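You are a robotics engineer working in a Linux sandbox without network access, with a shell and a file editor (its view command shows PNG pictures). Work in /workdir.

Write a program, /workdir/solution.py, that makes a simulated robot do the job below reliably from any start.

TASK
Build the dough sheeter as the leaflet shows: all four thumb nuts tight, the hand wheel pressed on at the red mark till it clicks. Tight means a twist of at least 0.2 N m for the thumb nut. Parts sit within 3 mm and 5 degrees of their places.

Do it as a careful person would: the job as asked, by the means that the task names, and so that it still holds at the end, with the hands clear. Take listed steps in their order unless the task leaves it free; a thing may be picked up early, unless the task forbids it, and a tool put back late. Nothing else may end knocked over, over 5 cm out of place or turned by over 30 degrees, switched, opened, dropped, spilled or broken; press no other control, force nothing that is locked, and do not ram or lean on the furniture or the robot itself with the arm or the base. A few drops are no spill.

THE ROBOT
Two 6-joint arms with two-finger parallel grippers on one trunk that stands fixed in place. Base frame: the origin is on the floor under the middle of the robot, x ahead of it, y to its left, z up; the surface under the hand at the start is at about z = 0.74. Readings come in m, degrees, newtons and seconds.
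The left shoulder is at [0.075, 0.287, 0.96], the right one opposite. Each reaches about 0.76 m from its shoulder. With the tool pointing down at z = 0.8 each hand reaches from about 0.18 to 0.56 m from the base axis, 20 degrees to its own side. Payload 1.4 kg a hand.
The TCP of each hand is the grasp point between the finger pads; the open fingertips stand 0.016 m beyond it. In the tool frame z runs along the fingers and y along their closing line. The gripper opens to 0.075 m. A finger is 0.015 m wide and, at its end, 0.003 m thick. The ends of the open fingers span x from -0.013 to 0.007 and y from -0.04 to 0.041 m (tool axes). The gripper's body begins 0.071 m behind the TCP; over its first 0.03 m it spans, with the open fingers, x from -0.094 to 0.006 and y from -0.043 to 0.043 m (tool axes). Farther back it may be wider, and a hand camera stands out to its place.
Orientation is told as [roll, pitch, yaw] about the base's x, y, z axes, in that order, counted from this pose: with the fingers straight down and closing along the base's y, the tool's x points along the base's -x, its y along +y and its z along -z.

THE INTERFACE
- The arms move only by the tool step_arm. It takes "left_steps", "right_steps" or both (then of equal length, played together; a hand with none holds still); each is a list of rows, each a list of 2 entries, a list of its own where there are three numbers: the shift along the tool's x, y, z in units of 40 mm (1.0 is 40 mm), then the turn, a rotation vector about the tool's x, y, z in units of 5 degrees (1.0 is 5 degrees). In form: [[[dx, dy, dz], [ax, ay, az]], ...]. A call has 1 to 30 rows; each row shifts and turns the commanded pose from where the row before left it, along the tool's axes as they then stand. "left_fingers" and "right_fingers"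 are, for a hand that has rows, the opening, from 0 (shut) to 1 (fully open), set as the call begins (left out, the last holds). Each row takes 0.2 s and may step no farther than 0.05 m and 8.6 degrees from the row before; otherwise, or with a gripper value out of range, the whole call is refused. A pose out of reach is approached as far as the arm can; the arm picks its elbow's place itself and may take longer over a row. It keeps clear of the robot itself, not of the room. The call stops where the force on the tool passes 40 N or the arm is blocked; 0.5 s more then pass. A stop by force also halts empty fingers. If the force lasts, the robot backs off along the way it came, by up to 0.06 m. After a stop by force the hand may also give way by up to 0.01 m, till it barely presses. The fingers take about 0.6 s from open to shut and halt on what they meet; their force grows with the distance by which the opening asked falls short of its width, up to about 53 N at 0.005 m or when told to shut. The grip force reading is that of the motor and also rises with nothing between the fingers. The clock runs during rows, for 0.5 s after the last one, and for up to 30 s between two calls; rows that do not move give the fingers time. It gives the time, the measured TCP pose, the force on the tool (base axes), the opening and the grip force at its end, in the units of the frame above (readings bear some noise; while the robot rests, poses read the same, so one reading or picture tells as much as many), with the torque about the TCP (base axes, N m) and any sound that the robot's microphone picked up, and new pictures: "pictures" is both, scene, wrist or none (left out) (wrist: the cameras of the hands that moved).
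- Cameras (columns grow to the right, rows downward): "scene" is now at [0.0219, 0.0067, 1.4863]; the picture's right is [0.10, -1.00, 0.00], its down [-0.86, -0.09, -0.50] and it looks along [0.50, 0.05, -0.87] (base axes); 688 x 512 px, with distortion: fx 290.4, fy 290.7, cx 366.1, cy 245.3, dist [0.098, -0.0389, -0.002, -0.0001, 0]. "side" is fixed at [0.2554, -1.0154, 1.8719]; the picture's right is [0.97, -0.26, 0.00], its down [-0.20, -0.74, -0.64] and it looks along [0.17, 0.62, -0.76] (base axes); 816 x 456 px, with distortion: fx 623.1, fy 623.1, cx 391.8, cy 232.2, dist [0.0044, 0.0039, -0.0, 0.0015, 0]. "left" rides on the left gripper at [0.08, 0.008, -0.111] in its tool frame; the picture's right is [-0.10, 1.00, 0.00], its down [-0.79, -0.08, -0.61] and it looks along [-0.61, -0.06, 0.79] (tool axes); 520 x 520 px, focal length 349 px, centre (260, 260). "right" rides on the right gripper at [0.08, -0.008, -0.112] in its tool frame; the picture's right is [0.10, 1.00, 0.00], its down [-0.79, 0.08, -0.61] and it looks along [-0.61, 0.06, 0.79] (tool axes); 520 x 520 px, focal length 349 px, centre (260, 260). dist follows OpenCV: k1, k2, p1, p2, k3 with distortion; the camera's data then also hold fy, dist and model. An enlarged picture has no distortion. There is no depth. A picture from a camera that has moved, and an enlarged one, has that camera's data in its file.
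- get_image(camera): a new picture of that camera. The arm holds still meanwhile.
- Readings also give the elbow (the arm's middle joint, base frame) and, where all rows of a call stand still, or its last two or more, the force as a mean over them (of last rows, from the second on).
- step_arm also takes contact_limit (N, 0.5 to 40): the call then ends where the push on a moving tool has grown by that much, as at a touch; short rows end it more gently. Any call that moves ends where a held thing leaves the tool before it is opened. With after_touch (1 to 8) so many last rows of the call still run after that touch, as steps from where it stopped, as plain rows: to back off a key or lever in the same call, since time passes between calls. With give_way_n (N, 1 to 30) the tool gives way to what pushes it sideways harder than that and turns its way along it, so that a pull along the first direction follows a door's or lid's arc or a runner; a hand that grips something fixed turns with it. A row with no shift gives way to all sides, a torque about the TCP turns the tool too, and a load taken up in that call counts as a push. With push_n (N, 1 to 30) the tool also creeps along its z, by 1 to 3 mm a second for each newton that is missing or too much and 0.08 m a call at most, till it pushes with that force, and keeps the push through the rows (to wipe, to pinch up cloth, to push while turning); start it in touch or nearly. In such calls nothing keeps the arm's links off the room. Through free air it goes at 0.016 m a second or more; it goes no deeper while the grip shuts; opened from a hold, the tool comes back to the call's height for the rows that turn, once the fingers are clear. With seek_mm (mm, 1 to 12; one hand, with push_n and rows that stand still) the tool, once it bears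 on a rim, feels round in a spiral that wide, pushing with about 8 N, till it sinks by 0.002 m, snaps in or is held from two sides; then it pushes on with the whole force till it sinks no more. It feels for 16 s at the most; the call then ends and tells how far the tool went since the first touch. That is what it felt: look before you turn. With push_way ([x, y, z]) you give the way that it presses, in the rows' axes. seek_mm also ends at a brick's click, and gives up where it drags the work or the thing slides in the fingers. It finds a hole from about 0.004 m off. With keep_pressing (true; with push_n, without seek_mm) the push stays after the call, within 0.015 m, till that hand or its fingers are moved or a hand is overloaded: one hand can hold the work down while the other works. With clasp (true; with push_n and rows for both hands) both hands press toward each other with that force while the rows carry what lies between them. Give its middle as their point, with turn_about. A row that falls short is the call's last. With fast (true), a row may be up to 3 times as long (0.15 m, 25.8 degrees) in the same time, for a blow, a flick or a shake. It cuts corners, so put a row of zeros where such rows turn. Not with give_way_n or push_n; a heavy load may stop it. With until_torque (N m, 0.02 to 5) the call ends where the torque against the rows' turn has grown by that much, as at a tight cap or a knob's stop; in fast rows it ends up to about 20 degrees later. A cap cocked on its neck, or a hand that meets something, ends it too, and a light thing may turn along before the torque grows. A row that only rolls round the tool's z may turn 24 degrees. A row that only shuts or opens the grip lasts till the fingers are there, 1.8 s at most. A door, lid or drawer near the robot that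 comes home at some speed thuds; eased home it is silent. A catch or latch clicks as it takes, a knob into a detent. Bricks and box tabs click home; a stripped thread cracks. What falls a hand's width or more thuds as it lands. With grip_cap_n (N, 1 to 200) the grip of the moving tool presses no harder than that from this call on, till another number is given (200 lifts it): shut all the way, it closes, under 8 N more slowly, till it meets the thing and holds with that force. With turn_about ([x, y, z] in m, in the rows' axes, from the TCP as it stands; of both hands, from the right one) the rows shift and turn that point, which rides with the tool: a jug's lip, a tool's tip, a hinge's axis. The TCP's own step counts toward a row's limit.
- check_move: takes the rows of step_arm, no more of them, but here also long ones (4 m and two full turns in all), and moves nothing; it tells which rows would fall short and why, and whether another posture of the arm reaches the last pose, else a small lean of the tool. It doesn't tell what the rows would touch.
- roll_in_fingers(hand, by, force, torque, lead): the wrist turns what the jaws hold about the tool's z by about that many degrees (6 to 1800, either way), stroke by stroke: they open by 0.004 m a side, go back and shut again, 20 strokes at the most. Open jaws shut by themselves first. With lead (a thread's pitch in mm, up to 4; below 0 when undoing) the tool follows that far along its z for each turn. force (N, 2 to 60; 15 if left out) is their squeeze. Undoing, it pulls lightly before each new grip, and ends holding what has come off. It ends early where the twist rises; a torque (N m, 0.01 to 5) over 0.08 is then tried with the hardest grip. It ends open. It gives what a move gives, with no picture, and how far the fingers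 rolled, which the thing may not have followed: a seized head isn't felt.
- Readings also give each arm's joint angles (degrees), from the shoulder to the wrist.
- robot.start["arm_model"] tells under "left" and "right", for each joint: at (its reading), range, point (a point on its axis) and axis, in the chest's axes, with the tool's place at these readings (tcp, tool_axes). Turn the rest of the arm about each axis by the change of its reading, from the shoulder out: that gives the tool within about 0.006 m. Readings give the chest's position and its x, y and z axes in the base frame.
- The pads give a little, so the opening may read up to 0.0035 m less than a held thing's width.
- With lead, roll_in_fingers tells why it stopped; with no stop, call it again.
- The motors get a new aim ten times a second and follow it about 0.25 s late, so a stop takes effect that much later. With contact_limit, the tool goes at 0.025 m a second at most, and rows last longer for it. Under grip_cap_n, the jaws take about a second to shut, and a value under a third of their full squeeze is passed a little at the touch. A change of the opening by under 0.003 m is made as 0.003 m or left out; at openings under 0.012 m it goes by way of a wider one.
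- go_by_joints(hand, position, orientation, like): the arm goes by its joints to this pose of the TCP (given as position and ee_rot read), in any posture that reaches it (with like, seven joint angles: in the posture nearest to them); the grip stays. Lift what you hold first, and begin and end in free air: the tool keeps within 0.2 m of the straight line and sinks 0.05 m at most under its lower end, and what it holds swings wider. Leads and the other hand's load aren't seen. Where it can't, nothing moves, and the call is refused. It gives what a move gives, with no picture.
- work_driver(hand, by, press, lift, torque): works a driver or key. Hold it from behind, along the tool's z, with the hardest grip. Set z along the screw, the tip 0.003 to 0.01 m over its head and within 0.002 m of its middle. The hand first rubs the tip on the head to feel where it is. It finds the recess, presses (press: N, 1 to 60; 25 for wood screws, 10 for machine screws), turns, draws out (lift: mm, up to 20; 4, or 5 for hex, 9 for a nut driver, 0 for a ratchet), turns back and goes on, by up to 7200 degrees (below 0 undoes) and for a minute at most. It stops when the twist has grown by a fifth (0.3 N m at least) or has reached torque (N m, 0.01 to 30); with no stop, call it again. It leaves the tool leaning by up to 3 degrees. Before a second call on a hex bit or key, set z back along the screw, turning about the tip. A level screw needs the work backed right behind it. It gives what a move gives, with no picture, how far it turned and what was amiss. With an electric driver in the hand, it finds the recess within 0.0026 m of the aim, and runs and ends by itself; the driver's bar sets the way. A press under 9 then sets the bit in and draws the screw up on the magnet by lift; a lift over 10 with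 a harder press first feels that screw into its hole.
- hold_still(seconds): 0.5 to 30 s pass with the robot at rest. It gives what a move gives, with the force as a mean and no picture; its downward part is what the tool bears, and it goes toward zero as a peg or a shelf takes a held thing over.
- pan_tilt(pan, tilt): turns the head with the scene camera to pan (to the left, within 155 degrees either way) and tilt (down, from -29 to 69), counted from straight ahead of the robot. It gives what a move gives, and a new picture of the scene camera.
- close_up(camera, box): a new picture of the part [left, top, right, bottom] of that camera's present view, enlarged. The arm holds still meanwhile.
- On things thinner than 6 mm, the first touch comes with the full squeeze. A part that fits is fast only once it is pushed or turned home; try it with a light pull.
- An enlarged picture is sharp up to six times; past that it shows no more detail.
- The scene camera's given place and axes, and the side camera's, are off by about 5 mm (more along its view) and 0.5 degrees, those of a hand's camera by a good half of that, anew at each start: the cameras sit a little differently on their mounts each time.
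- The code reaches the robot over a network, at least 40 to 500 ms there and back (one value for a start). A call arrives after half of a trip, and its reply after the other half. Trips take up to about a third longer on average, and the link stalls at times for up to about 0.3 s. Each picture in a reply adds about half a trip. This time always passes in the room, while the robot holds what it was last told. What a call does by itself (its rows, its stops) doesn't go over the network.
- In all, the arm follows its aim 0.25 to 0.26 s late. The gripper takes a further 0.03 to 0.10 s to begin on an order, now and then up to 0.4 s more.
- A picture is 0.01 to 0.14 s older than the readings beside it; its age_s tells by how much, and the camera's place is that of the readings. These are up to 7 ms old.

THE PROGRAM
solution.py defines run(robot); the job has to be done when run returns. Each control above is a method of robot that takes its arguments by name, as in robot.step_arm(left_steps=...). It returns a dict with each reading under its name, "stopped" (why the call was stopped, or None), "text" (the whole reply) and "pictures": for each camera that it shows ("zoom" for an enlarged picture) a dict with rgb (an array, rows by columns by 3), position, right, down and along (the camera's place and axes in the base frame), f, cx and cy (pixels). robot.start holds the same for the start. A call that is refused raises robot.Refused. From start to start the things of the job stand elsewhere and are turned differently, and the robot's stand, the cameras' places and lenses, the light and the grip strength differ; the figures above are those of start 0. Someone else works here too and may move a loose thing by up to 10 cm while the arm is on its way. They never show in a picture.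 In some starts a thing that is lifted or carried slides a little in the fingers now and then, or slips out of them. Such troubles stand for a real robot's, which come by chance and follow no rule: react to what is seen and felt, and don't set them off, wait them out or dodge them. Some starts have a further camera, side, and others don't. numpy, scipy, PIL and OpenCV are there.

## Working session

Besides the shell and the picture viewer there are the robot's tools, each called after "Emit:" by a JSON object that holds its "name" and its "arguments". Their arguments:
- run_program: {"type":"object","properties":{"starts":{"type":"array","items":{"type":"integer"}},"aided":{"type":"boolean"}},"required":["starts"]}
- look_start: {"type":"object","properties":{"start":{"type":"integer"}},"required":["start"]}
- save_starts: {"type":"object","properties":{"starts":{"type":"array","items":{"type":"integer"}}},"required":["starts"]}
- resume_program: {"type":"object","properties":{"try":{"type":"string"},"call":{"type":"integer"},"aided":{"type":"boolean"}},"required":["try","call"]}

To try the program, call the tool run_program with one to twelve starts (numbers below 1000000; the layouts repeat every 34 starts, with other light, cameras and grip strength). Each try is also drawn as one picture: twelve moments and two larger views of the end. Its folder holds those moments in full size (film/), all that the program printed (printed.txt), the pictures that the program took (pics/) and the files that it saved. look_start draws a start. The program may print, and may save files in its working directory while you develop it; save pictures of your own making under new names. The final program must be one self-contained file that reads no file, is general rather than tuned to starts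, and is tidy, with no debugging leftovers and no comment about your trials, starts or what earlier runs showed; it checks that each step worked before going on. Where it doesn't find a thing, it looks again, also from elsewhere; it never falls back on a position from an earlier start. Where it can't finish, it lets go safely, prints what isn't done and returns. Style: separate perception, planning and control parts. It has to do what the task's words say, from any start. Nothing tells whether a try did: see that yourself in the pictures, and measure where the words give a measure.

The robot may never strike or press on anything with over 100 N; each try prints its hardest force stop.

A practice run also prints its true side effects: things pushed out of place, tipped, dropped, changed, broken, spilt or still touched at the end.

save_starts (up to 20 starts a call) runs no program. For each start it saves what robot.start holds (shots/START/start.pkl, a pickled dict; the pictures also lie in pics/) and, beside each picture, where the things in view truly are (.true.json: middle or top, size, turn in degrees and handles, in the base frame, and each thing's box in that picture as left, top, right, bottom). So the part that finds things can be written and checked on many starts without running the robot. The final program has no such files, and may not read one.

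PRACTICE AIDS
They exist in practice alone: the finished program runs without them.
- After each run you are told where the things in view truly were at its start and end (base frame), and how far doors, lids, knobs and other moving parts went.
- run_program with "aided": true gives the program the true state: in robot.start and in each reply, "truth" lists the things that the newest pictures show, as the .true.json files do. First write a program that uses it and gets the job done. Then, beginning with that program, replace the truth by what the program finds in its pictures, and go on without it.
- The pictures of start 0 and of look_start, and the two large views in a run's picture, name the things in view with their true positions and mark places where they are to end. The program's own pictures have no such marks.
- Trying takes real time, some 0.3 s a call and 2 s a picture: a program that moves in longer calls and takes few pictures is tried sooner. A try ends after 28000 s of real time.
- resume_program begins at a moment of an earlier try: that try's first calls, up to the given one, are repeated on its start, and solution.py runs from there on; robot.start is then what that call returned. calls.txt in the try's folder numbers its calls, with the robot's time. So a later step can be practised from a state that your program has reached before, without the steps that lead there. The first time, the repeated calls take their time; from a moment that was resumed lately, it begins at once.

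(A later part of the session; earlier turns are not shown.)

View /tmp/a.png

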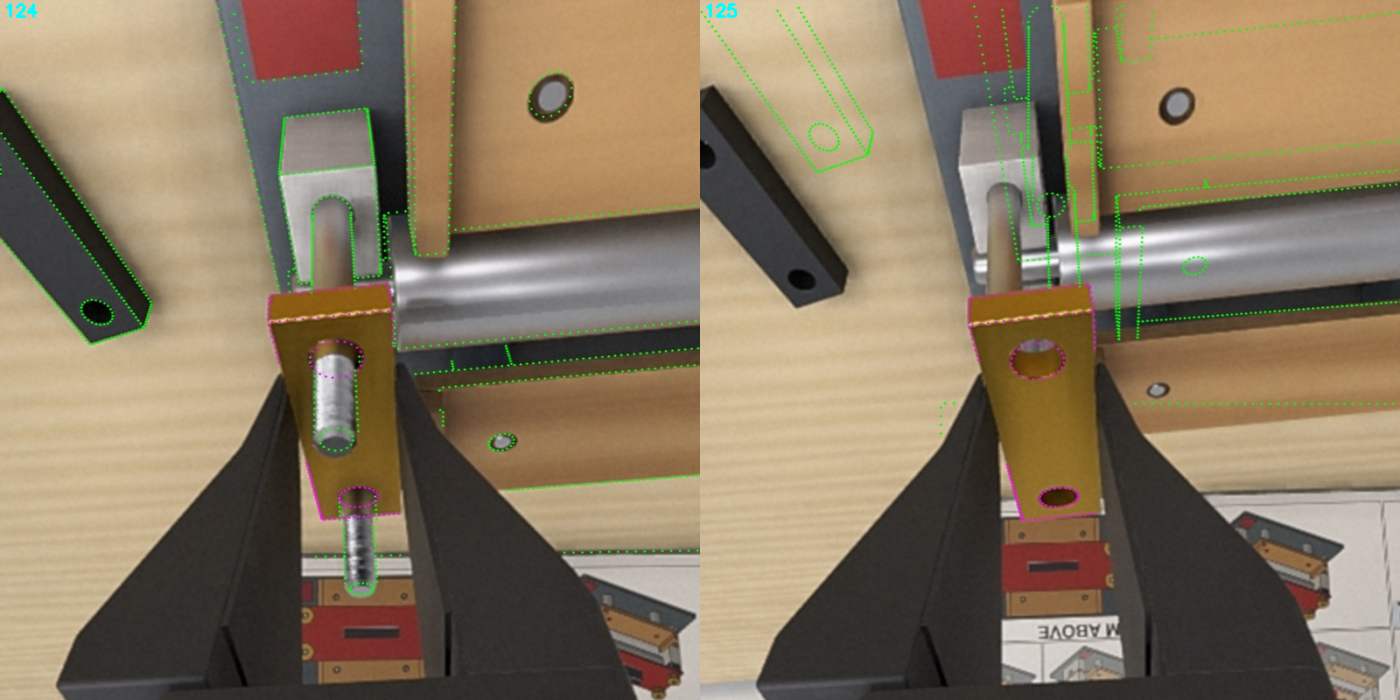

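```bash
cd /workdir; ls; wc -l src/*.py; cat src/a_geom.py src/b_parts.py
```

```text
dev
pics
runs
shots
solution.py
src
start0
   281 src/a_geom.py
   136 src/b_parts.py
   124 src/c_robot.py
   225 src/d_vision.py
   193 src/e_survey.py
   158 src/ee_hunt.py
   333 src/f_track.py
   509 src/g_plan.py
   127 src/h_control.py
   257 src/i_job.py
   278 src/j_steps.py
  2621 total
import collections
import copy
import functools
import itertools

import cv2
import numpy as np
from scipy.linalg import block_diag
from scipy.spatial.transform import Rotation

MM = 0.001
DEG = np.pi / 180
TABLE_Z = 0.74
SIDE = {'left': 1, 'right': -1}
TOOL_DOWN = np.diag([-1.0, 1.0, -1.0])
UP = np.array([0.0, 0.0, 1.0])


# ======================================================================================
# Geometry
# ======================================================================================

def rot_x(angle):
    return turns_about(0, angle)


def rot_y(angle):
    return turns_about(1, angle)


def rot_z(angle):
    return turns_about(2, angle)


def rot_of(vector):
    return cv2.Rodrigues(np.array(vector, float))[0]


def vector_of(rot):
    return Rotation.from_matrix(rot).as_rotvec()


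def frame(at=(0, 0, 0), rot=None):
    pose = np.eye(4)
    pose[:3, 3] = at
    if rot is not None:
        pose[:3, :3] = rot
    return pose


def turns_about(axis, angles):
    c, s, i, j = np.cos(angles), np.sin(angles), (axis + 1) % 3, (axis + 2) % 3
    rot = np.zeros(np.shape(angles) + (3, 3))
    rot[..., axis, axis], rot[..., i, i], rot[..., j, j], rot[..., j, i], rot[..., i, j] = 1, c, c, s, -s
    return rot


def frames(at, rot):
    poses = np.zeros(np.broadcast_shapes(at.shape[:-1], rot.shape[:-2]) + (4, 4))
    poses[..., :3, :3], poses[..., :3, 3], poses[..., 3, 3] = rot, at, 1
    return poses


def spins(axis, degrees):
    return frames(np.zeros(3), turns_about(axis, np.array(degrees) * DEG))


def turn_between(a, b):
    """The least rotation that takes the direction a to the direction b."""
    axis = np.cross(a, b)
    return rot_of(unit(axis) * np.arctan2(np.linalg.norm(axis), a @ b))


def flat(x, y, yaw, z=TABLE_Z):
    return frame((x, y, z), rot_z(yaw))


def inverse(pose):
    return frame(-pose[:3, :3].T @ pose[:3, 3], pose[:3, :3].T)


def carry(pose, points):
    return np.asarray(points, float) @ pose[:3, :3].T + pose[:3, 3]


def shifted(pose, by):
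    return frame(pose[:3, 3] + by, pose[:3, :3])


def nudged(pose, twist):
    """The pose shifted by twist[:3] and turned by twist[3:] about its own origin (outer axes)."""
    return frame(pose[:3, 3] + twist[:3], rot_of(twist[3:]) @ pose[:3, :3])


def twist_between(a, b):
    return np.r_[b[:3, 3] - a[:3, 3], vector_of(b[:3, :3] @ a[:3, :3].T)]


def gap_between(a, b):
    twist = twist_between(a, b)
    return np.linalg.norm(twist[:3]), np.linalg.norm(twist[3:])


def is_near(a, b, within):
    """Tells if two poses agree within a distance; a difference in height counts half."""
    twist = twist_between(a, b)
    return np.linalg.norm(twist[:3] * (1, 1, 0.5)) < within and np.linalg.norm(twist[3:]) < within / 0.08


def yaw_of(pose):
    return np.arctan2(pose[1, 0], pose[0, 0])


def wrapped(angle, period=2 * np.pi):
    return (angle + period / 2) % period - period / 2


def unit(v):
    return v / np.maximum(np.linalg.norm(v, axis=-1, keepdims=True), 1e-12)


def corner_distance(a, b):
    return np.hypot(np.maximum(a, 0), np.maximum(b, 0)) + np.minimum(np.maximum(a, b), 0)


class Shape:
    """A rigid thing made of boxes and cylinders, with the edges that a camera sees on it. Sizes are given in mm."""

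    def __init__(self, spacing=2.0):
        self.spacing = spacing * MM
        self.boxes, self.cylinders, self.hoops = [], [], []
        self.points, self.tangents = np.zeros((0, 3)), np.zeros((0, 3))
        self.flanks = []
        self.low, self.high = np.full(3, np.inf), np.full(3, -np.inf)

    @property
    def middle(self):
        return (self.low + self.high) / 2

    def _steps(self, length):
        n = max(1, int(round(length / self.spacing)))
        return (np.arange(n) + 0.5) / n

    def _add_edge(self, points, tangents):
        self.points = np.vstack([self.points, points])
        self.tangents = np.vstack([self.tangents, np.broadcast_to(tangents, points.shape)])

    def _grow(self, low, high):
        self.low, self.high = np.minimum(self.low, low), np.maximum(self.high, high)

    def line(self, a, b):
        a, b = np.array(a) * MM, np.array(b) * MM
        self._add_edge(a + self._steps(np.linalg.norm(b - a))[:, None] * (b - a), unit(b - a))
        return self

    def loop(self, corners):
        for a, b in zip(corners, corners[1:] + corners[:1]):
            self.line(a, b)
        return self

    def rectangle(self, x0, x1, y0, y1, z):
        return self.loop([(x0, y0, z), (x1, y0, z), (x1, y1, z), (x0, y1, z)])

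    def ring(self, centre, radius, axis=2):
        u, v = np.eye(3)[(axis + 1) % 3], np.eye(3)[(axis + 2) % 3]
        a = 2 * np.pi * self._steps(max(2 * np.pi * radius * MM, 16 * self.spacing))[:, None]
        self._add_edge((np.array(centre) + radius * (np.cos(a) * u + np.sin(a) * v)) * MM, np.cos(a) * v - np.sin(a) * u)
        return self

    def box(self, x0, x1, y0, y1, z0, z1, edges=True):
        self.boxes.append((np.array([x0, y0, z0]) * MM, np.array([x1, y1, z1]) * MM))
        self._grow(*self.boxes[-1])
        if edges:
            self.rectangle(x0, x1, y0, y1, z0).rectangle(x0, x1, y0, y1, z1)
            for x, y in itertools.product((x0, x1), (y0, y1)):
                self.line((x, y, z0), (x, y, z1))
        return self

    def cylinder(self, foot, radius, length, axis=2, rings=(0, 1), solid=True):
        along = np.eye(3)[axis]
        for end in rings:
            self.ring(np.array(foot) + end * length * along, radius, axis)
        foot, radius, length = np.array(foot) * MM, radius * MM, length * MM
        self.flanks.append((foot + self._steps(length)[:, None] * length * along, radius, axis))
        self._grow(foot - radius * (1 - along), foot + radius * (1 - along) + length * along)
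        if solid:
            self.cylinders.append((foot, radius, length, axis))
        return self

    def hoop(self, radius, half, z0, z1):
        """A solid ring about the z axis, without edges of its own."""
        self.hoops.append(np.array([radius, half, z0, z1]) * MM)
        self._grow(np.array([-radius - half, -radius - half, z0]) * MM, np.array([radius + half, radius + half, z1]) * MM)
        return self

    def edges(self, eye):
        """Points and tangents of the sharp edges, and of the round parts' outlines as seen from eye."""
        points, tangents = [self.points], [self.tangents]
        for spine, radius, axis in self.flanks:
            along = np.eye(3)[axis]
            out = (eye - spine[0]) * (1 - along)
            k = radius / max(np.linalg.norm(out), radius * 1.01)
            for sign in (-1, 1):
                points.append(spine + radius * (k * unit(out) + sign * np.sqrt(1 - k * k) * np.cross(along, unit(out))))
                tangents.append(np.broadcast_to(along, spine.shape))
        return np.vstack(points), np.vstack(tangents)

    def hides(self, eye, points, skin=0.15 * MM):
        """Which of the points lie behind this shape as seen from eye."""
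        ray = points - eye
        ray[np.abs(ray) < 1e-9] = 1e-9

        def slab(low, high, rays):
            a, b = (low - eye) / rays, (high - eye) / rays
            return np.minimum(a, b), np.maximum(a, b)

        enter, leave = slab(self.low, self.high, ray)
        near = np.flatnonzero(np.maximum(enter.max(1), 0) < np.minimum(leave.min(1), 1))
        hidden = np.zeros(len(points), bool)
        if not len(near):
            return hidden
        ray = ray[near]
        for low, high in self.boxes:
            enter, leave = slab(low + skin, high - skin, ray)
            hidden[near] |= np.maximum(enter.max(1), 0) < np.minimum(leave.min(1), 1)
        for foot, radius, length, axis in self.cylinders:
            across = 1 - np.eye(3)[axis]
            o, d = (eye - foot) * across, ray * across
            a, b = (d * d).sum(1), d @ o
            square = b * b - a * (o @ o - (radius - skin) ** 2)
            root = np.sqrt(np.maximum(square, 0))
            enter, leave = slab(foot + skin, foot + length - skin, ray)
            hidden[near] |= (square > 0) & (np.maximum(np.maximum((-b - root) / a, enter[:, axis]), 0)
                                            < np.minimum(np.minimum((root - b) / a, leave[:, axis]), 1))
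        for radius, half, z0, z1 in self.hoops:
            for z in np.linspace(z0 + MM, z1 - MM, 3):
                t = (z - eye[2]) / ray[:, 2]
                hidden[near] |= (t > 0) & (t < 1) & (np.abs(np.hypot(*(eye[:2] + t[:, None] * ray[:, :2]).T) - radius) < half)
        return hidden

    def distance(self, points):
        """Signed distance of the points from the shape."""
        best = np.full(len(points), np.inf)
        for low, high in self.boxes:
            q = np.maximum(low - points, points - high)
            best = np.minimum(best, np.linalg.norm(np.maximum(q, 0), axis=1) + np.minimum(q.max(1), 0))
        for foot, radius, length, axis in self.cylinders:
            d = points - foot
            best = np.minimum(best, corner_distance(np.hypot(d[:, (axis + 1) % 3], d[:, (axis + 2) % 3]) - radius,
                                                    np.maximum(-d[:, axis], d[:, axis] - length)))
        for radius, half, z0, z1 in self.hoops:
            best = np.minimum(best, corner_distance(np.abs(np.hypot(points[:, 0], points[:, 1]) - radius) - half,
                                                    np.maximum(z0 - points[:, 2], points[:, 2] - z1)))
        return best

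    def skin(self):
        """Points on the surface, close enough to each other to draw the shape into a height map."""
        def steps(a, b):
            return np.linspace(a, b, int(np.ceil((b - a) / (1.8 * MM))) + 1)

        def grid(*values):
            return np.stack(np.meshgrid(*values), -1).reshape(-1, len(values))

        def round_part(foot, radii, heights, axis):
            r, a, h = grid(radii, steps(0, 2 * np.pi * max(radii)) / max(radii), heights).T
            return foot + np.roll(np.column_stack([h, r * np.cos(a), r * np.sin(a)]), axis, 1)

        parts = []
        for low, high in self.boxes:
            parts += [grid(*[(low[i], high[i]) if i == face else steps(low[i], high[i]) for i in range(3)]) for face in range(3)]
        for foot, radius, length, axis in self.cylinders:
            parts += [round_part(foot, [radius], steps(0, length), axis), round_part(foot, steps(0, radius), (0, length), axis)]
        for radius, half, z0, z1 in self.hoops:
            parts.append(round_part(0, steps(radius - half, radius + half), steps(z0, z1), 2))
        return np.vstack(parts).astype(np.float32)

    def sparse_skin(self):
        """A few hundred points spread over the shape."""
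        return self.skin[np.unique(np.rint(self.skin / (7 * MM)), axis=0, return_index=True)[1]]


# ======================================================================================
# The kit: shapes (long side along x, foot at z = 0) and places on the base
# ======================================================================================

CORNERS = list(itertools.product((-1, 1), (-1, 1)))
PLATE_TOP = 12
STUD_X, STUD_Y, STUD_TOP = 28, 105, 128
POST_X, POST_Y, POST_TOP, PIN_TOP = 56, 55, 52, 60


def base_shape():
    shape = Shape(3).box(-89.6, 89.6, -129.5, 129.5, 0, 10.5).box(-87, 87, -127, 127, 0, PLATE_TOP, False)
    shape.rectangle(-82, -50, -125.5, -93.5, PLATE_TOP)
    shape.spacing = 1.5 * MM
    for a, b in CORNERS:
        shape.cylinder((a * POST_X, b * POST_Y, PLATE_TOP), 11, POST_TOP - PLATE_TOP - 0.3, rings=(1,))
        shape.cylinder((a * POST_X, b * POST_Y, POST_TOP), 3.9, PIN_TOP - POST_TOP - 2, rings=())
        shape.cylinder((a * STUD_X, b * STUD_Y, PLATE_TOP), 5, 108 - PLATE_TOP, rings=())
        shape.cylinder((a * STUD_X, b * STUD_Y, 109), 4, STUD_TOP - 110, rings=())
        shape.ring((a * STUD_X, b * STUD_Y, STUD_TOP), 3)
    return shape


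def block_shape():
    shape = Shape(1.5).box(-40, 40, -12, 12, 0, 21, False).rectangle(-40, 40, -12, 12, 0)
    for a in (-1, 1):
        shape.box(*sorted((a * 7.8, a * 40)), -12, 12, 0, 36, False).ring((a * STUD_X, 0, 36), 5.2).ring((a * STUD_X, 0, 0), 5.4)
        shape.loop([(a * 8.2, -12, 36), (a * 40, -12, 36), (a * 40, 12, 36), (a * 8.2, 12, 36)])
        shape.line((-4, a * 12, 21), (4, a * 12, 21))
        for b in (-12, 12):
            shape.line((a * 40, b, 0), (a * 40, b, 36)).line((a * 7.8, b, 26), (a * 7.8, b, 34)).line((a * 4, b, 21), (a * 7.5, b, 24.5))
    return shape


def bar_shape(height):
    shape = Shape(1.5).box(-39.8, 39.8, -11.8, 11.8, 0.25, height - 0.25)
    for x, z in itertools.product((-STUD_X, STUD_X), (0, height)):
        shape.ring((x, 0, z), 5.4)
    return shape


def board_shape():
    shape = Shape(2).box(-85, 85, -29, 29, 0, 8, False).rectangle(-85, 85, -29, 29, 0.3)
    for a in (-1, 1):
        lip = sorted((a * 85, a * 77.2))
        shape.box(*lip, -29, 29, 8, 18, False).rectangle(*lip, -29, 29, 17.7)
        shape.ring((a * POST_Y, 0, 7.9), 4.4).ring((a * POST_Y, 0, 0.1), 4.4)
        shape.line((a * 77.2, -29, 8), (a * 77.2, 29, 8)).line((-77, a * 29, 7.8), (77, a * 29, 7.8))
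        for b in (-29, 29):
            shape.line((a * 85, b, 0), (a * 85, b, 18))
    return shape


def guard_shape():
    shape = Shape(2.5).box(-120, 120, -42, 42, 0.2, 3.8).box(-44.3, 44.3, -7.9, 7.9, 4, 27)
    for a, b in CORNERS:
        shape.ring((a * STUD_Y, b * STUD_X, 4), 5.3).ring((a * STUD_Y, b * STUD_X, 0), 5.3)
    return shape


def nut_shape():
    return Shape(1.5).cylinder((0, 0, 4), 13.1, 10).cylinder((0, 0, 0), 8.3, 4, rings=(0,)).ring((0, 0, 14), 4).ring((0, 0, 0), 4.2)


def roller_shape(driven):
    """A roller's origin lies on its axis; the red collar is at +x."""
    shape = Shape(2.5).cylinder((-90.5, 0, 0), 20, 181, 0).cylinder((-120.5, 0, 0), 6.9, 30, 0, rings=(0,))
    shape.cylinder((90.5, 0, 0), 6.9, 30, 0, rings=() if driven else (1,))
    if driven:
        shape.cylinder((120.5, 0, 0), 10.8, 9, 0).cylinder((129.5, 0, 0), 6.9, 19.5, 0, rings=(1,))
    return shape


def wheel_shape():
    shape = Shape(2).ring((0, 0, 10.6), 49.1).ring((0, 0, 2), 49.9).ring((0, 0, 10.6), 39).ring((0, 0, 2), 39)
    shape.cylinder((0, 0, 0), 13.5, 25.3, rings=(1,)).cylinder((44, 0, 16), 8.2, 27, rings=(1,))
    for k, side in itertools.product(range(3), (-4.5, 4.5)):
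        shape.line(rot_z(k * 120 * DEG) @ (15, side, 8.3), rot_z(k * 120 * DEG) @ (38, side, 8.3))
    shape.box(0, 40, -4.4, 4.4, 1, 8.2, False)
    return shape.hoop(44.5, 5.2, 1, 11)


def cradle_shape():
    shape = Shape(3).box(-60, 60, -64, 64, 0, 6, False)
    for y in (-61, -18, 18, 61):
        shape.box(-60, 60, y - 3, y + 3, 0, 14, False)
    return shape


def leaflet_shape():
    """The leaflet's face; it stands on its -x edge and leans back."""
    return Shape(6).box(0, 298, -210, 210, -3, 0, False).rectangle(0, 298, -210, 210, 0)


LEAFLET_LEAN = frame((0, 0, 2 * MM), rot_y(-60 * DEG))
SHAPES = {'base': base_shape(), 'cradle': cradle_shape(), 'block': block_shape(), 'spacer': bar_shape(8), 'clamp': bar_shape(16),
          'board': board_shape(), 'guard': guard_shape(), 'nut': nut_shape(), 'wheel': wheel_shape(),
          'plain': roller_shape(False), 'drive': roller_shape(True), 'leaflet': leaflet_shape()}


def all_of(first, second):
    return (first[:, None] @ second).reshape(-1, 4, 4)


# The poses in which a part looks and serves the same.
EITHER_END, ANY_ROLL = spins(2, (0, 180)), spins(0, range(0, 360, 6))
ALIKE = {'block': EITHER_END, 'board': EITHER_END, 'guard': EITHER_END, 'wheel': spins(2, (0,)), 'nut': spins(2, range(0, 360, 6)),
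         'plain': all_of(EITHER_END, ANY_ROLL), 'drive': ANY_ROLL,
         **{bar: all_of(EITHER_END, frame(SHAPES[bar].middle) @ spins(0, (0, 180)) @ frame(-SHAPES[bar].middle)) for bar in ('spacer', 'clamp')}}

# The ways in which a part can lie on the table: how many quarter turns each is from upright, and the part's rotation then.
ON_SIDE, ON_END, UPSIDE_DOWN = rot_x(90 * DEG), rot_y(90 * DEG), rot_x(180 * DEG)
FACES = {kind: [(0, np.eye(3))] for kind in ALIKE}
FACES['block'] += [(1, ON_SIDE), (1, ON_END), (2, UPSIDE_DOWN)]
FACES['spacer'] += [(1, ON_END), (2, ON_SIDE)]
FACES['clamp'] += [(1, ON_END), (2, ON_SIDE)]
FACES['nut'] += [(1, ON_SIDE), (2, UPSIDE_DOWN)]
FACES['board'] += [(1, ON_SIDE), (2, UPSIDE_DOWN)]


def grounded(kind, rot, place=(0, 0), height=0.0):
    """The pose of a part so rotated that touches the level of height, with its middle over a place."""
    shape = SHAPES[kind]
    return frame(np.r_[place - (rot @ shape.middle)[:2], height - (shape.skin @ rot[2]).min()], rot)


def nearest_rest(kind, pose):
    """For a part in any pose: the quarter turns of the face that is most downward, the like pose that goes by that
    face, and the pose that the part takes when it is laid flat on the table on that face."""
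    alike, ups = pose @ ALIKE[kind], np.array([rot[2] for _, rot in FACES[kind]])
    k, face = np.unravel_index(np.argmax(alike[:, 2, :3] @ ups.T), (len(alike), len(ups)))
    rot = alike[k, :3, :3]
    level = turn_between(rot @ ups[face], UP) @ rot
    return FACES[kind][face][0], alike[k], grounded(kind, level, carry(pose, SHAPES[kind].middle)[:2], TABLE_Z)
```

```bash
cd /workdir; cat src/c_robot.py src/f_track.py
```

```text
# ======================================================================================
# The robot: arm kinematics and the shape of a hand
# ======================================================================================

JOINT_LOW = np.array([-148, -40, 2, -88, -88, -118]) * DEG
JOINT_HIGH = np.array([148, 118, 168, 88, 88, 118]) * DEG
UPPER_ARM, FOREARM, WRIST_LINK = 0.264, np.array([-0.06, 0, 0.245]), 0.074
SHOULDER_OUT, WRIST_TO_TCP = 0.02, np.array([-0.044, 0, -0.1663])
FULL_OPENING = 0.075
INWARD_SWING, STRAIGHTEST_ELBOW = 68 * DEG, 26 * DEG
BODY_CORNER = np.array([0.15, 0.42, 0.87])
HAND_BALLS = np.array([(0, 0, 0, 53), (-44, 0, -85, 80), (-44, 0, -166, 102)]) * MM


def arm_root(hand):
    return np.array([0.06, 0.3 * SIDE[hand], 0.96])


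def read_joints(hand, reading):
    a, s = reading[hand + '_joint angles'], -SIDE[hand]
    return np.array([s * a[0], a[1], a[3], a[4], s * (a[5] - 90), s * a[6]]) * DEG


def read_pose(hand, reading):
    roll, pitch, yaw = np.array(reading[hand + '_ee_rot']) * DEG
    return frame(reading[hand + '_position'], rot_z(yaw) @ rot_y(pitch) @ rot_x(roll) @ TOOL_DOWN)


Chain = collections.namedtuple('Chain', 'tool pivots axes')


def arm_chain(hand, q):
    """The tool's pose, and a point and the direction of each joint's axis, for one or many sets of joint angles."""
    swing = turns_about(2, q[..., 0])
    upper = swing @ turns_about(1, q[..., 1])
    fore = upper @ turns_about(1, q[..., 2])
    link = fore @ turns_about(1, q[..., 3] - np.pi)
    wrist = link @ turns_about(0, -q[..., 4])
    grip = wrist @ turns_about(2, -q[..., 5])
    shoulder = arm_root(hand) + SHOULDER_OUT * swing[..., 0]
    elbow = shoulder + UPPER_ARM * upper[..., 2]
    knuckle = elbow + fore @ FOREARM
    centre = knuckle - WRIST_LINK * link[..., 2]
    side = swing[..., 1]
    return Chain(frames(centre + grip @ WRIST_TO_TCP, grip @ TOOL_DOWN),
                 np.stack([arm_root(hand) + 0 * shoulder, shoulder, elbow, knuckle, centre, centre], -2),
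                 np.stack([swing[..., 2], side, side, side, -link[..., 0], -wrist[..., 2]], -2))


def arm_joints(hand, poses):
    """Joint angles for one or many tool poses, and how much farther (m) the arm could stretch there."""
    grip = poses[..., :3, :3] @ TOOL_DOWN
    centre = poses[..., :3, 3] - grip @ WRIST_TO_TCP - arm_root(hand)
    swing = np.arctan2(centre[..., 1], centre[..., 0])
    grip = turns_about(2, -swing) @ grip
    sideways, pitch = np.arcsin(np.clip(grip[..., 1, 2], -1, 1)), np.arctan2(grip[..., 0, 2], grip[..., 2, 2])
    grip = turns_about(0, sideways) @ turns_about(1, -pitch) @ grip
    out = np.hypot(centre[..., 0], centre[..., 1]) - SHOULDER_OUT + WRIST_LINK * np.sin(pitch)
    rise = centre[..., 2] + WRIST_LINK * np.cos(pitch)
    fore, span = np.linalg.norm(FOREARM), np.hypot(out, rise)
    bend = np.arccos(np.clip((span ** 2 - UPPER_ARM ** 2 - fore ** 2) / (2 * UPPER_ARM * fore), -1, 1))
    shoulder = np.arctan2(out, rise) - np.arctan2(fore * np.sin(bend), UPPER_ARM + fore * np.cos(bend))
    elbow = bend - np.arctan2(FOREARM[0], FOREARM[2])
    roll = -np.arctan2(grip[..., 1, 0], grip[..., 0, 0])
    return np.stack([swing, shoulder, elbow, wrapped(pitch + np.pi - shoulder - elbow), sideways, roll], -1), UPPER_ARM + fore - span


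def body_clearance(poses):
    """How far a hand at these tool poses stays from the robot's own body."""
    points = poses[..., None, :3, 3] + np.einsum('...ij,kj->...ki', poses[..., :3, :3], HAND_BALLS[:, :3])
    outside = np.maximum(np.stack([points[..., 0], np.abs(points[..., 1]), points[..., 2]], -1) - BODY_CORNER, 0)
    return (np.linalg.norm(outside, axis=-1) - HAND_BALLS[:, 3]).min(-1)


def tool_turned(yaw=0.0, tilt=0.0, lean=0.0):
    """Fingers down and closing across yaw; tilt lowers the camera's side, lean tips the tool along its closing line."""
    return rot_z(yaw) @ rot_x(lean) @ rot_y(-tilt) @ TOOL_DOWN


# The finger on the tool's +y side with the grip shut (mm): its outer and its inner outline as the hand camera sees them.
FINGER_OUTER = [(7.7, 1.9, 14.5), (7.9, 3.6, 3.9), (7.6, 5.8, -7.4), (8, 6.7, -13.7), (8.3, 16.4, -37.3), (9.1, 22.7, -54.7)]
FINGER_INNER = [(7.9, 0.2, 15.9), (-4.1, 0.1, 15.8), (-8.2, 0.1, 11.4), (-17, 0, 0.9), (-27.3, 0.7, -10.8), (-39.2, 1.1, -27)]
FINGER_ROOT = [(-72, 1, -58), (9, 1, -70), (9, 27, -70), (9, 27, -58)]
BALL = unit(np.array([v for v in itertools.product((-3, -1, 1, 3), repeat=3) if np.abs(v).max() == 3], float))
SLIDE_EDGE = np.array([(8, -80, -56), (8, 80, -56)]) * MM


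def both_fingers(points, opening):
    points = np.array(points) * MM + (0, opening / 2, 0)
    return [points, points * (1, -1, 1)]


def finger_outlines(opening):
    shape = Shape(2)
    for outline in both_fingers(FINGER_OUTER, opening) + both_fingers(FINGER_INNER, opening):
        for a, b in zip(outline[:-1] / MM, outline[1:] / MM):
            shape.line(a, b)
    return shape


def span(a, b, step):
    return np.linspace(a, b, max(2, int(np.ceil(abs(b - a) / step)) + 1))


@functools.lru_cache(64)
def hand_points(hand, opening_mm):
    """Points all over the side of a hand that can meet something (tool frame); the fingers' ends come first."""
    points = []
    for z in (16, 11, 5, -2, -10, -18, -26, -34, -42, -50, -57):
        back = np.interp(z, (-57, -45, -27, 1, 16), (-88, -64, -41, -18, -5))
        thick = np.interp(z, (-57, -37, -14, 4, 16), (24, 17, 7.5, 4, 2.5))
        points += [(x, s * (opening_mm / 2 + y), z) for x in span(back, 8, 7) for y in span(0, thick, 9) for s in (-1, 1)]
    wide = max(45, opening_mm / 2 + 25)
    points += [(x, y, -57) for x in span(-94, 8, 9) for y in span(-wide, wide, 9)]
    for z in (-66, -75, -84, -93, -101):
        half = wide if z > -80 else 45
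        points += [(x, y, z) for x in (-94, 8) for y in span(-half, half, 9)]
        points += [(x, y, z) for x in span(-94, 8, 9) for y in (-half, half)]
    points += [(-44 + 33 * np.cos(a), 33 * np.sin(a), z) for a in np.arange(12) * 30 * DEG for z in span(-112, -170, 15)]
    y = 8 * SIDE[hand]
    points += [(x, y + s, -120 - (80 - x) * 0.15) for x in span(-10, 75, 8) for s in (-5, 5)]
    return np.vstack([points, (84, y, -116) + 23 * BALL]) * MM


# ======================================================================================
# Perception: keeping track of the hands and the parts
# ======================================================================================

class ArmModel:
    """Where a tool truly is for given readings: a Kalman filter over the arm's errors, fed by the hand camera.

    The errors are: joint offsets (6), joint play (6), shift (3) and tilt (2) of the arm's root, twist of the tool (6).
    """

    PLAY = np.array([0.002, 0.002, 0.002, 0.003, 0.003, 0.005])
    SIZES = np.r_[[0.022] * 6, PLAY, 0.012, 0.012, 0.006, [0.013] * 2, [0.0005] * 3, [0.003] * 3]

    def __init__(self, hand):
        self.hand = hand
        self.errors, self.covariance = np.zeros(len(self.SIZES)), np.diag(self.SIZES ** 2)

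    @property
    def offsets(self):
        return self.errors[:6] + self.errors[6:12]

    @property
    def root(self):
        at = frame(arm_root(self.hand))
        return at @ twist_pose(np.r_[self.errors[12:17], 0]) @ inverse(at)

    def chain(self, q):
        chain, root = arm_chain(self.hand, q + self.offsets), self.root
        return Chain(root @ chain.tool @ twist_pose(self.errors[17:]), carry(root, chain.pivots), chain.axes @ root[:3, :3].T)

    def true_pose(self, q, read):
        return self.chain(q).tool @ inverse(arm_chain(self.hand, q).tool) @ read

    def joints_for(self, poses):
        """Joint readings for true tool poses, and the room that is left there: 0 at a limit, 1 or more at ease."""
        poses = inverse(self.root) @ poses @ inverse(twist_pose(self.errors[17:]))
        q, stretch = arm_joints(self.hand, poses)
        q = q - self.offsets
        angle = np.minimum(np.minimum(q - JOINT_LOW, JOINT_HIGH - q).min(-1), INWARD_SWING + SIDE[self.hand] * q[..., 0])
        bend = (q[..., 2] - STRAIGHTEST_ELBOW) / (25 * DEG) + np.minimum(stretch, 0) / (25 * MM)
        return q, np.minimum.reduce([angle / (15 * DEG), bend, (body_clearance(poses) - 6 * MM) / (20 * MM)])

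    def slopes(self, q, point):
        """How a frame at point that rides with the tool moves with each of the errors."""
        def turning(axes, about):
            return np.hstack([np.cross(axes, point - about), axes])

        chain = self.chain(q)
        joints, tool = turning(chain.axes, chain.pivots), chain.tool[:3, :3].T
        return np.vstack([joints, joints, np.eye(6)[:3], turning(np.eye(3)[:2], chain.pivots[0]),
                          np.hstack([tool, 0 * tool]), turning(tool, chain.tool[:3, 3])]).T

    def doubt(self, q, point):
        slopes = self.slopes(q, point)
        return slopes @ self.covariance @ slopes.T + np.diag(np.r_[[0.2 * MM] * 3, [0.04 * DEG] * 3] ** 2)

    def travel(self, angles):
        """The play of a joint is forgotten as that joint moves."""
        keep = np.ones(len(self.SIZES))
        keep[6:12] = np.exp(-np.abs(angles) / (25 * DEG) - 0.01)
        self.errors *= keep
        self.covariance = self.covariance * np.outer(keep, keep) + np.diag((1 - keep ** 2) * self.SIZES ** 2)

    def loosen(self, by):
        """Admits that the arm may be bent by that many times its usual play."""
        self.covariance[6:12, 6:12] += np.diag((by * self.PLAY) ** 2)

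    def learn(self, q, expected, seen, covariance):
        before = self.doubt(q, expected[:3, 3])
        gain = self.covariance @ self.slopes(q, expected[:3, 3]).T @ np.linalg.inv(before)
        self.errors += gain @ twist_between(expected, seen)
        self.covariance -= gain @ (before - covariance) @ gain.T


class Part:
    def __init__(self, kind, pose):
        self.kind, self.shape, self.pose = kind, SHAPES[kind], pose
        self.state = 'loose'  # or 'held', 'mounted', 'lost'
        self.failures = []

    @property
    def body(self):
        return self.shape, self.pose

    @property
    def at(self):
        return self.pose[:3, 3]

    @property
    def askew(self):
        """Tells if a loose part lies otherwise than upright on the table or in the cradle."""
        return self.pose[2, 2] < np.cos(2 * DEG) or abs(self.at[2] - TABLE_Z - LOOKS[self.kind].rest * MM) > 2.5 * MM

    def come_to_rest(self, pose):
        """Takes a pose as seen; one that is nearly flat on the table is made quite so."""
        _, pose, level = nearest_rest(self.kind, pose)
        shift, turn = gap_between(pose, level)
        self.pose, self.state = level if shift < 4 * MM and turn < 6 * DEG else pose, 'loose'


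class World:
    """All that stands on the table, as last seen."""

    def __init__(self, outline):
        self.outline, self.parts = outline, []

    def add(self, kind, pose):
        self.parts.append(Part(kind, pose))
        return self.parts[-1]

    def of_kind(self, kind, state=None):
        return [part for part in self.parts if part.kind == kind and state in (None, part.state)]

    @property
    def base(self):
        return self.of_kind('base')[0]

    def standing(self, but=None):
        return [part for part in self.parts if part.state in ('loose', 'mounted') and part is not but]

    def lost(self):
        return [part for part in self.parts if part.state == 'lost']

    def assembly(self):
        return [part for part in self.parts if part.state == 'mounted' or part.kind == 'base']

    def unseen(self):
        """For each kind of which not all parts have been seen yet, how many are wanting."""
        return {kind: count - len(self.of_kind(kind)) for kind, count in KIT.items() if len(self.of_kind(kind)) < count}


def follow_assembly(world, survey):
    """Finds the base again, with all that is mounted on it, if it has been moved."""
    bodies, pivot = [part.body for part in world.assembly()], frame(world.base.at)
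    view = survey.best_view(world.base.at)
    best = view.share(bodies, (), 2.5) + 0.12, np.eye(4)
    if best[0] < 0.62:
        twists = twist_grid(*[(0.12, 4 * MM)] * 2, None, None, None, (40 * DEG, 2 * DEG))
        for start in search_twist(view, bodies, (), pivot, twists, 4):
            motion = fit_edges(survey.views, bodies, (), pivot, (0.1, 0.1, 0, 0, 0, 0.5), start=start).motion
            moved = [(shape, motion @ pose) for shape, pose in bodies]
            share = survey.best_view(carry(motion, world.base.at)).share(moved, (), 2.5)
            best = max(best, (share, motion), key=lambda result: result[0])
    for part in world.assembly():
        part.pose = best[1] @ part.pose


def take_stock(world, survey):
    """Checks the loose parts against the head camera's pictures and looks for those not seen yet; gives the pictures' error."""
    world.outline, views = survey.outline, survey.views
    if world.of_kind('base'):
        follow_assembly(world, survey)
    for part in world.standing():
        view = survey.best_view(part.at)
        hits, counts = view.agreement([part.body], [other.body for other in world.standing(but=part)], 3)
        if part.state == 'loose' and part.kind in ALIKE and hits[0] < 0.55 * (counts[0] - 10):
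            part.state = 'lost'
        else:
            survey.strike_out(*part.body)
    known = world.standing()
    leaflet = None if world.of_kind('leaflet') else survey.find_leaflet()
    if leaflet is not None:
        world.add('leaflet', leaflet)
    for kind, count in world.unseen().items():
        for pose in survey.find(kind, count, [part.body for part in world.standing() if part.kind != 'cradle']):
            world.add(kind, pose)
    parts = world.standing()
    if not parts:
        return np.eye(4)
    slack = [np.zeros(6) if part in known else (0.01, 0.01, 0.01, 0.03, 0.03, 0.03) if part.kind == 'leaflet'
             else (0.01, 0.01, 0, 0, 0, 0.05) for part in parts]
    fit = fit_edges(views, [part.body for part in parts], (), views[0].pose, [0.005] * 3 + [0.009] * 3, slack, spreads=(3, 2, 1.3))
    for part, pose in zip(parts, fit.poses):
        part.pose = pose
    rollers = world.of_kind('plain', 'loose') + world.of_kind('drive', 'loose')
    if len(rollers) == 2 and not world.of_kind('cradle'):
        world.add('cradle', flat(*np.mean([roller.at[:2] for roller in rollers], 0), yaw_of(rollers[1].pose)))
    return fit.motion


SLACK = {'loose': (0.7 * MM, 0.7 * MM, 0.1 * MM, 0, 0, 0.5 * DEG), 'mounted': (0.3 * MM, 0.3 * MM, 0.2 * MM, 0, 0, 0.2 * DEG)}
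FOCUS_SLACK, ASKEW_SLACK = (1.5 * MM, 1.5 * MM, 0.2 * MM, 0, 0, 3 * DEG), (MM, MM, MM, 2 * DEG, 2 * DEG, 2 * DEG)
SMALL_SLIP = (MM, 0.4 * MM, MM, 0.5 * DEG, 1 * DEG, 0.5 * DEG)
FRESH_SLIP = (2 * MM, MM, 2 * MM, 3 * DEG, 4 * DEG, 3 * DEG)
WIDE_SLIP = (6 * MM, MM, 6 * MM, 2 * DEG, 15 * DEG, 2 * DEG)


def place_camera(view, parts, others, doubt, focus=None):
    """Corrects a view's pose, known within doubt, by the parts that it shows, and the pose of the part in focus.

    Afterwards view.shares tells how well each of these parts is borne out. Gives the fit, or None where there is none.
    """
    pivot = frame(view.pose[:3, 3])
    counts = np.bincount(view.visible_edges([p.body for p in parts], others, 1500)[2], minlength=len(parts))
    parts = [part for part, count in zip(parts, counts) if count >= 10]
    if not parts:
        return None
    bodies = [part.body for part in parts]
    slack = [np.zeros(6) if part.kind == 'base' else SLACK[part.state] if part is not focus
             else ASKEW_SLACK if part.askew else FOCUS_SLACK for part in parts]

    def attempt(start, spreads, widen):
        fit = fit_edges([view], bodies, others, pivot, doubt * widen, slack, start, spreads)
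        hits, counts = view.agreement([(shape, fit.motion @ at) for (shape, _), at in zip(bodies, fit.poses)], others)
        return hits.sum() / (counts.sum() + 10), fit, hits / (counts + 2), counts

    blur = np.sqrt(np.trace(doubt[3:, 3:]))
    results = [attempt(None, (4, 2, 1.3), 1)]
    if results[0][0] < 0.7 or blur > 0.9 * DEG:
        results.append(attempt(None, (12, 8, 5, 3, 1.5), 2))
    if blur > 0.9 * DEG or max(result[0] for result in results) < 0.45:
        twists = twist_grid(*[None] * 3, *[(np.clip(3.5 * blur, 3 * DEG, 9 * DEG), 0.9 * DEG)] * 3)
        results += [attempt(start, (8, 8, 5, 3, 1.5), 2) for start in search_twist(view, bodies, others, pivot, twists, 4)]
    share, fit, shares, counts = max(results, key=lambda result: result[0] + 0.03 * (result is results[0]))
    view.shares.update({part: s for part, s, count in zip(parts, shares, counts) if count >= 15})
    if share < 0.45:
        return None
    view.pose = inverse(fit.motion) @ view.pose
    if view.shares.get(focus, 0) > FOUND_SHARE:
        focus.pose = fit.poses[parts.index(focus)]
    return fit


def look_around(view, part, others):
    """Searches the surroundings of a loose part's expected place for a pose that the view bears out better."""
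    expected, pivot = part.pose, frame(part.at)
    turns = None if part.kind == 'nut' and not part.askew else (55 * DEG, 3 * MM / np.linalg.norm(part.shape.high[:2]))
    twists = twist_grid(*[(42 * MM, 3 * MM)] * 2, None, None, None, turns)
    for start in search_twist(view, [part.body], others, pivot, twists, 4):
        sizes = (0.03, 0.03, 0, 0, 0, 0.6 * bool(turns))
        pose = fit_edges([view], [(part.shape, expected)], others, pivot, sizes, start=start).motion @ expected
        share = view.share([(part.shape, pose)], others)
        if share > max(view.shares.get(part, 0) + 0.05, FOUND_SHARE + 0.1) and not is_taken(pose, others):
            view.shares[part], part.pose = share, pose


class HeadEye:
    """The head camera, whose error on its mount is learnt from the first survey."""

    DOUBT = np.diag(np.r_[[MM] * 3, [0.12 * DEG] * 3] ** 2)

    def __init__(self):
        self.whole, self.error = None, np.eye(4)

    def box(self, point, half):
        """The part of the present picture around a point, as wide as the angle half to either side."""
        half = max(half * self.whole.f, self.whole.size[0] / 12) * self.whole.size / self.whole.size[0]
        middle = np.clip(self.whole.project(point), half, self.whole.size - half)
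        return [int(v) for v in np.r_[middle - half, middle + half]]

    def view(self, picture, chains=()):
        """An enlarged picture, blind where the arms are."""
        view = View(picture)
        view.pose = self.whole.given @ self.error @ inverse(self.whole.given) @ view.given
        mask = np.zeros(view.blind.shape, np.uint8)
        for hand, chain, opening in chains:
            points = hand_points(hand, int(opening / MM))
            x, y, z = points.T
            groups = [(z > -0.058) & (y > 0), (z > -0.058) & (y < 0), (z < -0.056) & (x < 0.01), (z < -0.09) & (x > 0.06)]
            lumps = [carry(chain.tool, points[group]) for group in groups]
            lumps += [np.vstack([a + 0.05 * BALL, b + 0.05 * BALL]) for a, b in zip(chain.pivots[1:4], chain.pivots[2:5])]
            for lump in lumps:
                cv2.fillConvexPoly(mask, cv2.convexHull(np.clip(view.project(lump), -1e4, 1e4).astype(np.int32)), 1)
        view.blind = mask > 0
        return view

    def correct(self, motion):
        self.error = inverse(self.whole.given) @ inverse(motion) @ self.whole.given @ self.error


class HandEye:
    """A hand camera: from its pictures come its own true place, that of the part in the hand and those of the others."""

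    def __init__(self, hand, model, start):
        self.hand, self.model = hand, model
        self.told = inverse(read_pose(hand, start)) @ View(start['pictures'][hand]).given
        self.mount = self.told

    def view(self, reading):
        view = View(reading['pictures'][self.hand])
        view.joints, view.opening = read_joints(self.hand, reading), reading[self.hand + '_gripper_width']
        view.pose = self.model.true_pose(view.joints, view.given @ inverse(self.told)) @ self.mount
        return view

    def calibrate(self, readings):
        """Finds how the camera sits on its mount from the outlines of the open fingers."""
        views = [self.view(reading) for reading in readings]
        for view in views:
            view.pose = self.told
        fingers = [(finger_outlines(views[0].opening), np.eye(4))]
        starts = search_twist(views[0], fingers, (), self.told, twist_grid(*[(5 * MM, MM)] * 2, (9 * MM, 1.5 * MM), *[None] * 3), 2)
        fits = [fit_edges(views, fingers, (), self.told, (0.002, 0.002, 0.004, 0.004, 0.004, 0.004), start=start) for start in starts]
        best = max(fits, key=lambda fit: sum(view.share([(fingers[0][0], fit.motion)]) for view in views))
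        self.mount = inverse(best.motion) @ self.told

    def hide_hand(self, view):
        def pixels(points):
            return np.rint(view.pixels(carry(inverse(self.mount), points))).astype(np.int32)

        mask = np.zeros(view.blind.shape, np.uint8)
        edge = pixels(SLIDE_EDGE)
        shapes = [pixels(finger) for finger in both_fingers(FINGER_OUTER[::-1] + FINGER_INNER + FINGER_ROOT, view.opening)]
        for shape in shapes + [np.vstack([edge, edge[::-1] + (0, 400)]).astype(np.int32)]:
            cv2.fillPoly(mask, [shape], 1)
        view.blind = cv2.dilate(mask, np.ones((7, 7))) > 0

    def locate(self, view, parts, others, focus=None):
        """Finds the camera's place among the parts, and with it the place of the part in focus; tells if that worked."""
        expected = view.pose
        placing = place_camera(view, parts, others, self.model.doubt(view.joints, expected[:3, 3]), focus)
        if placing:
            self.model.learn(view.joints, expected, view.pose, placing.covariance)
        return placing is not None

    def weigh_grip(self, views, part, grip, others, sigma):
        """The pose of a held part in the tool's frame, starting from grip, and how well the pictures bear it out."""
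        tool = views[0].pose @ inverse(self.mount)
        bodies, pivot = [(part.shape, tool @ grip)], tool @ frame((0, 0, 6 * MM))

        def attempt(start, sizes):
            pose = fit_edges(views, bodies, others, pivot, sizes, start=start, spreads=(4, 2, 1.3)).motion @ tool @ grip
            hits, counts = np.sum([view.agreement([(part.shape, pose)], others) for view in views], 0).ravel()
            return hits / (counts + 5), inverse(tool) @ pose

        results = [attempt(None, sigma)]
        if results[0][0] < 0.68:
            twists = twist_grid((9 * MM, 1.5 * MM), None, (9 * MM, 1.5 * MM), None, (21 * DEG, 1.5 * DEG), None)
            for start in search_twist(views[0], bodies, others, pivot, twists, 2):
                share, found = attempt(start, WIDE_SLIP)
                results.append((share - 0.06, found))
        return max(results, key=lambda result: result[0])
```

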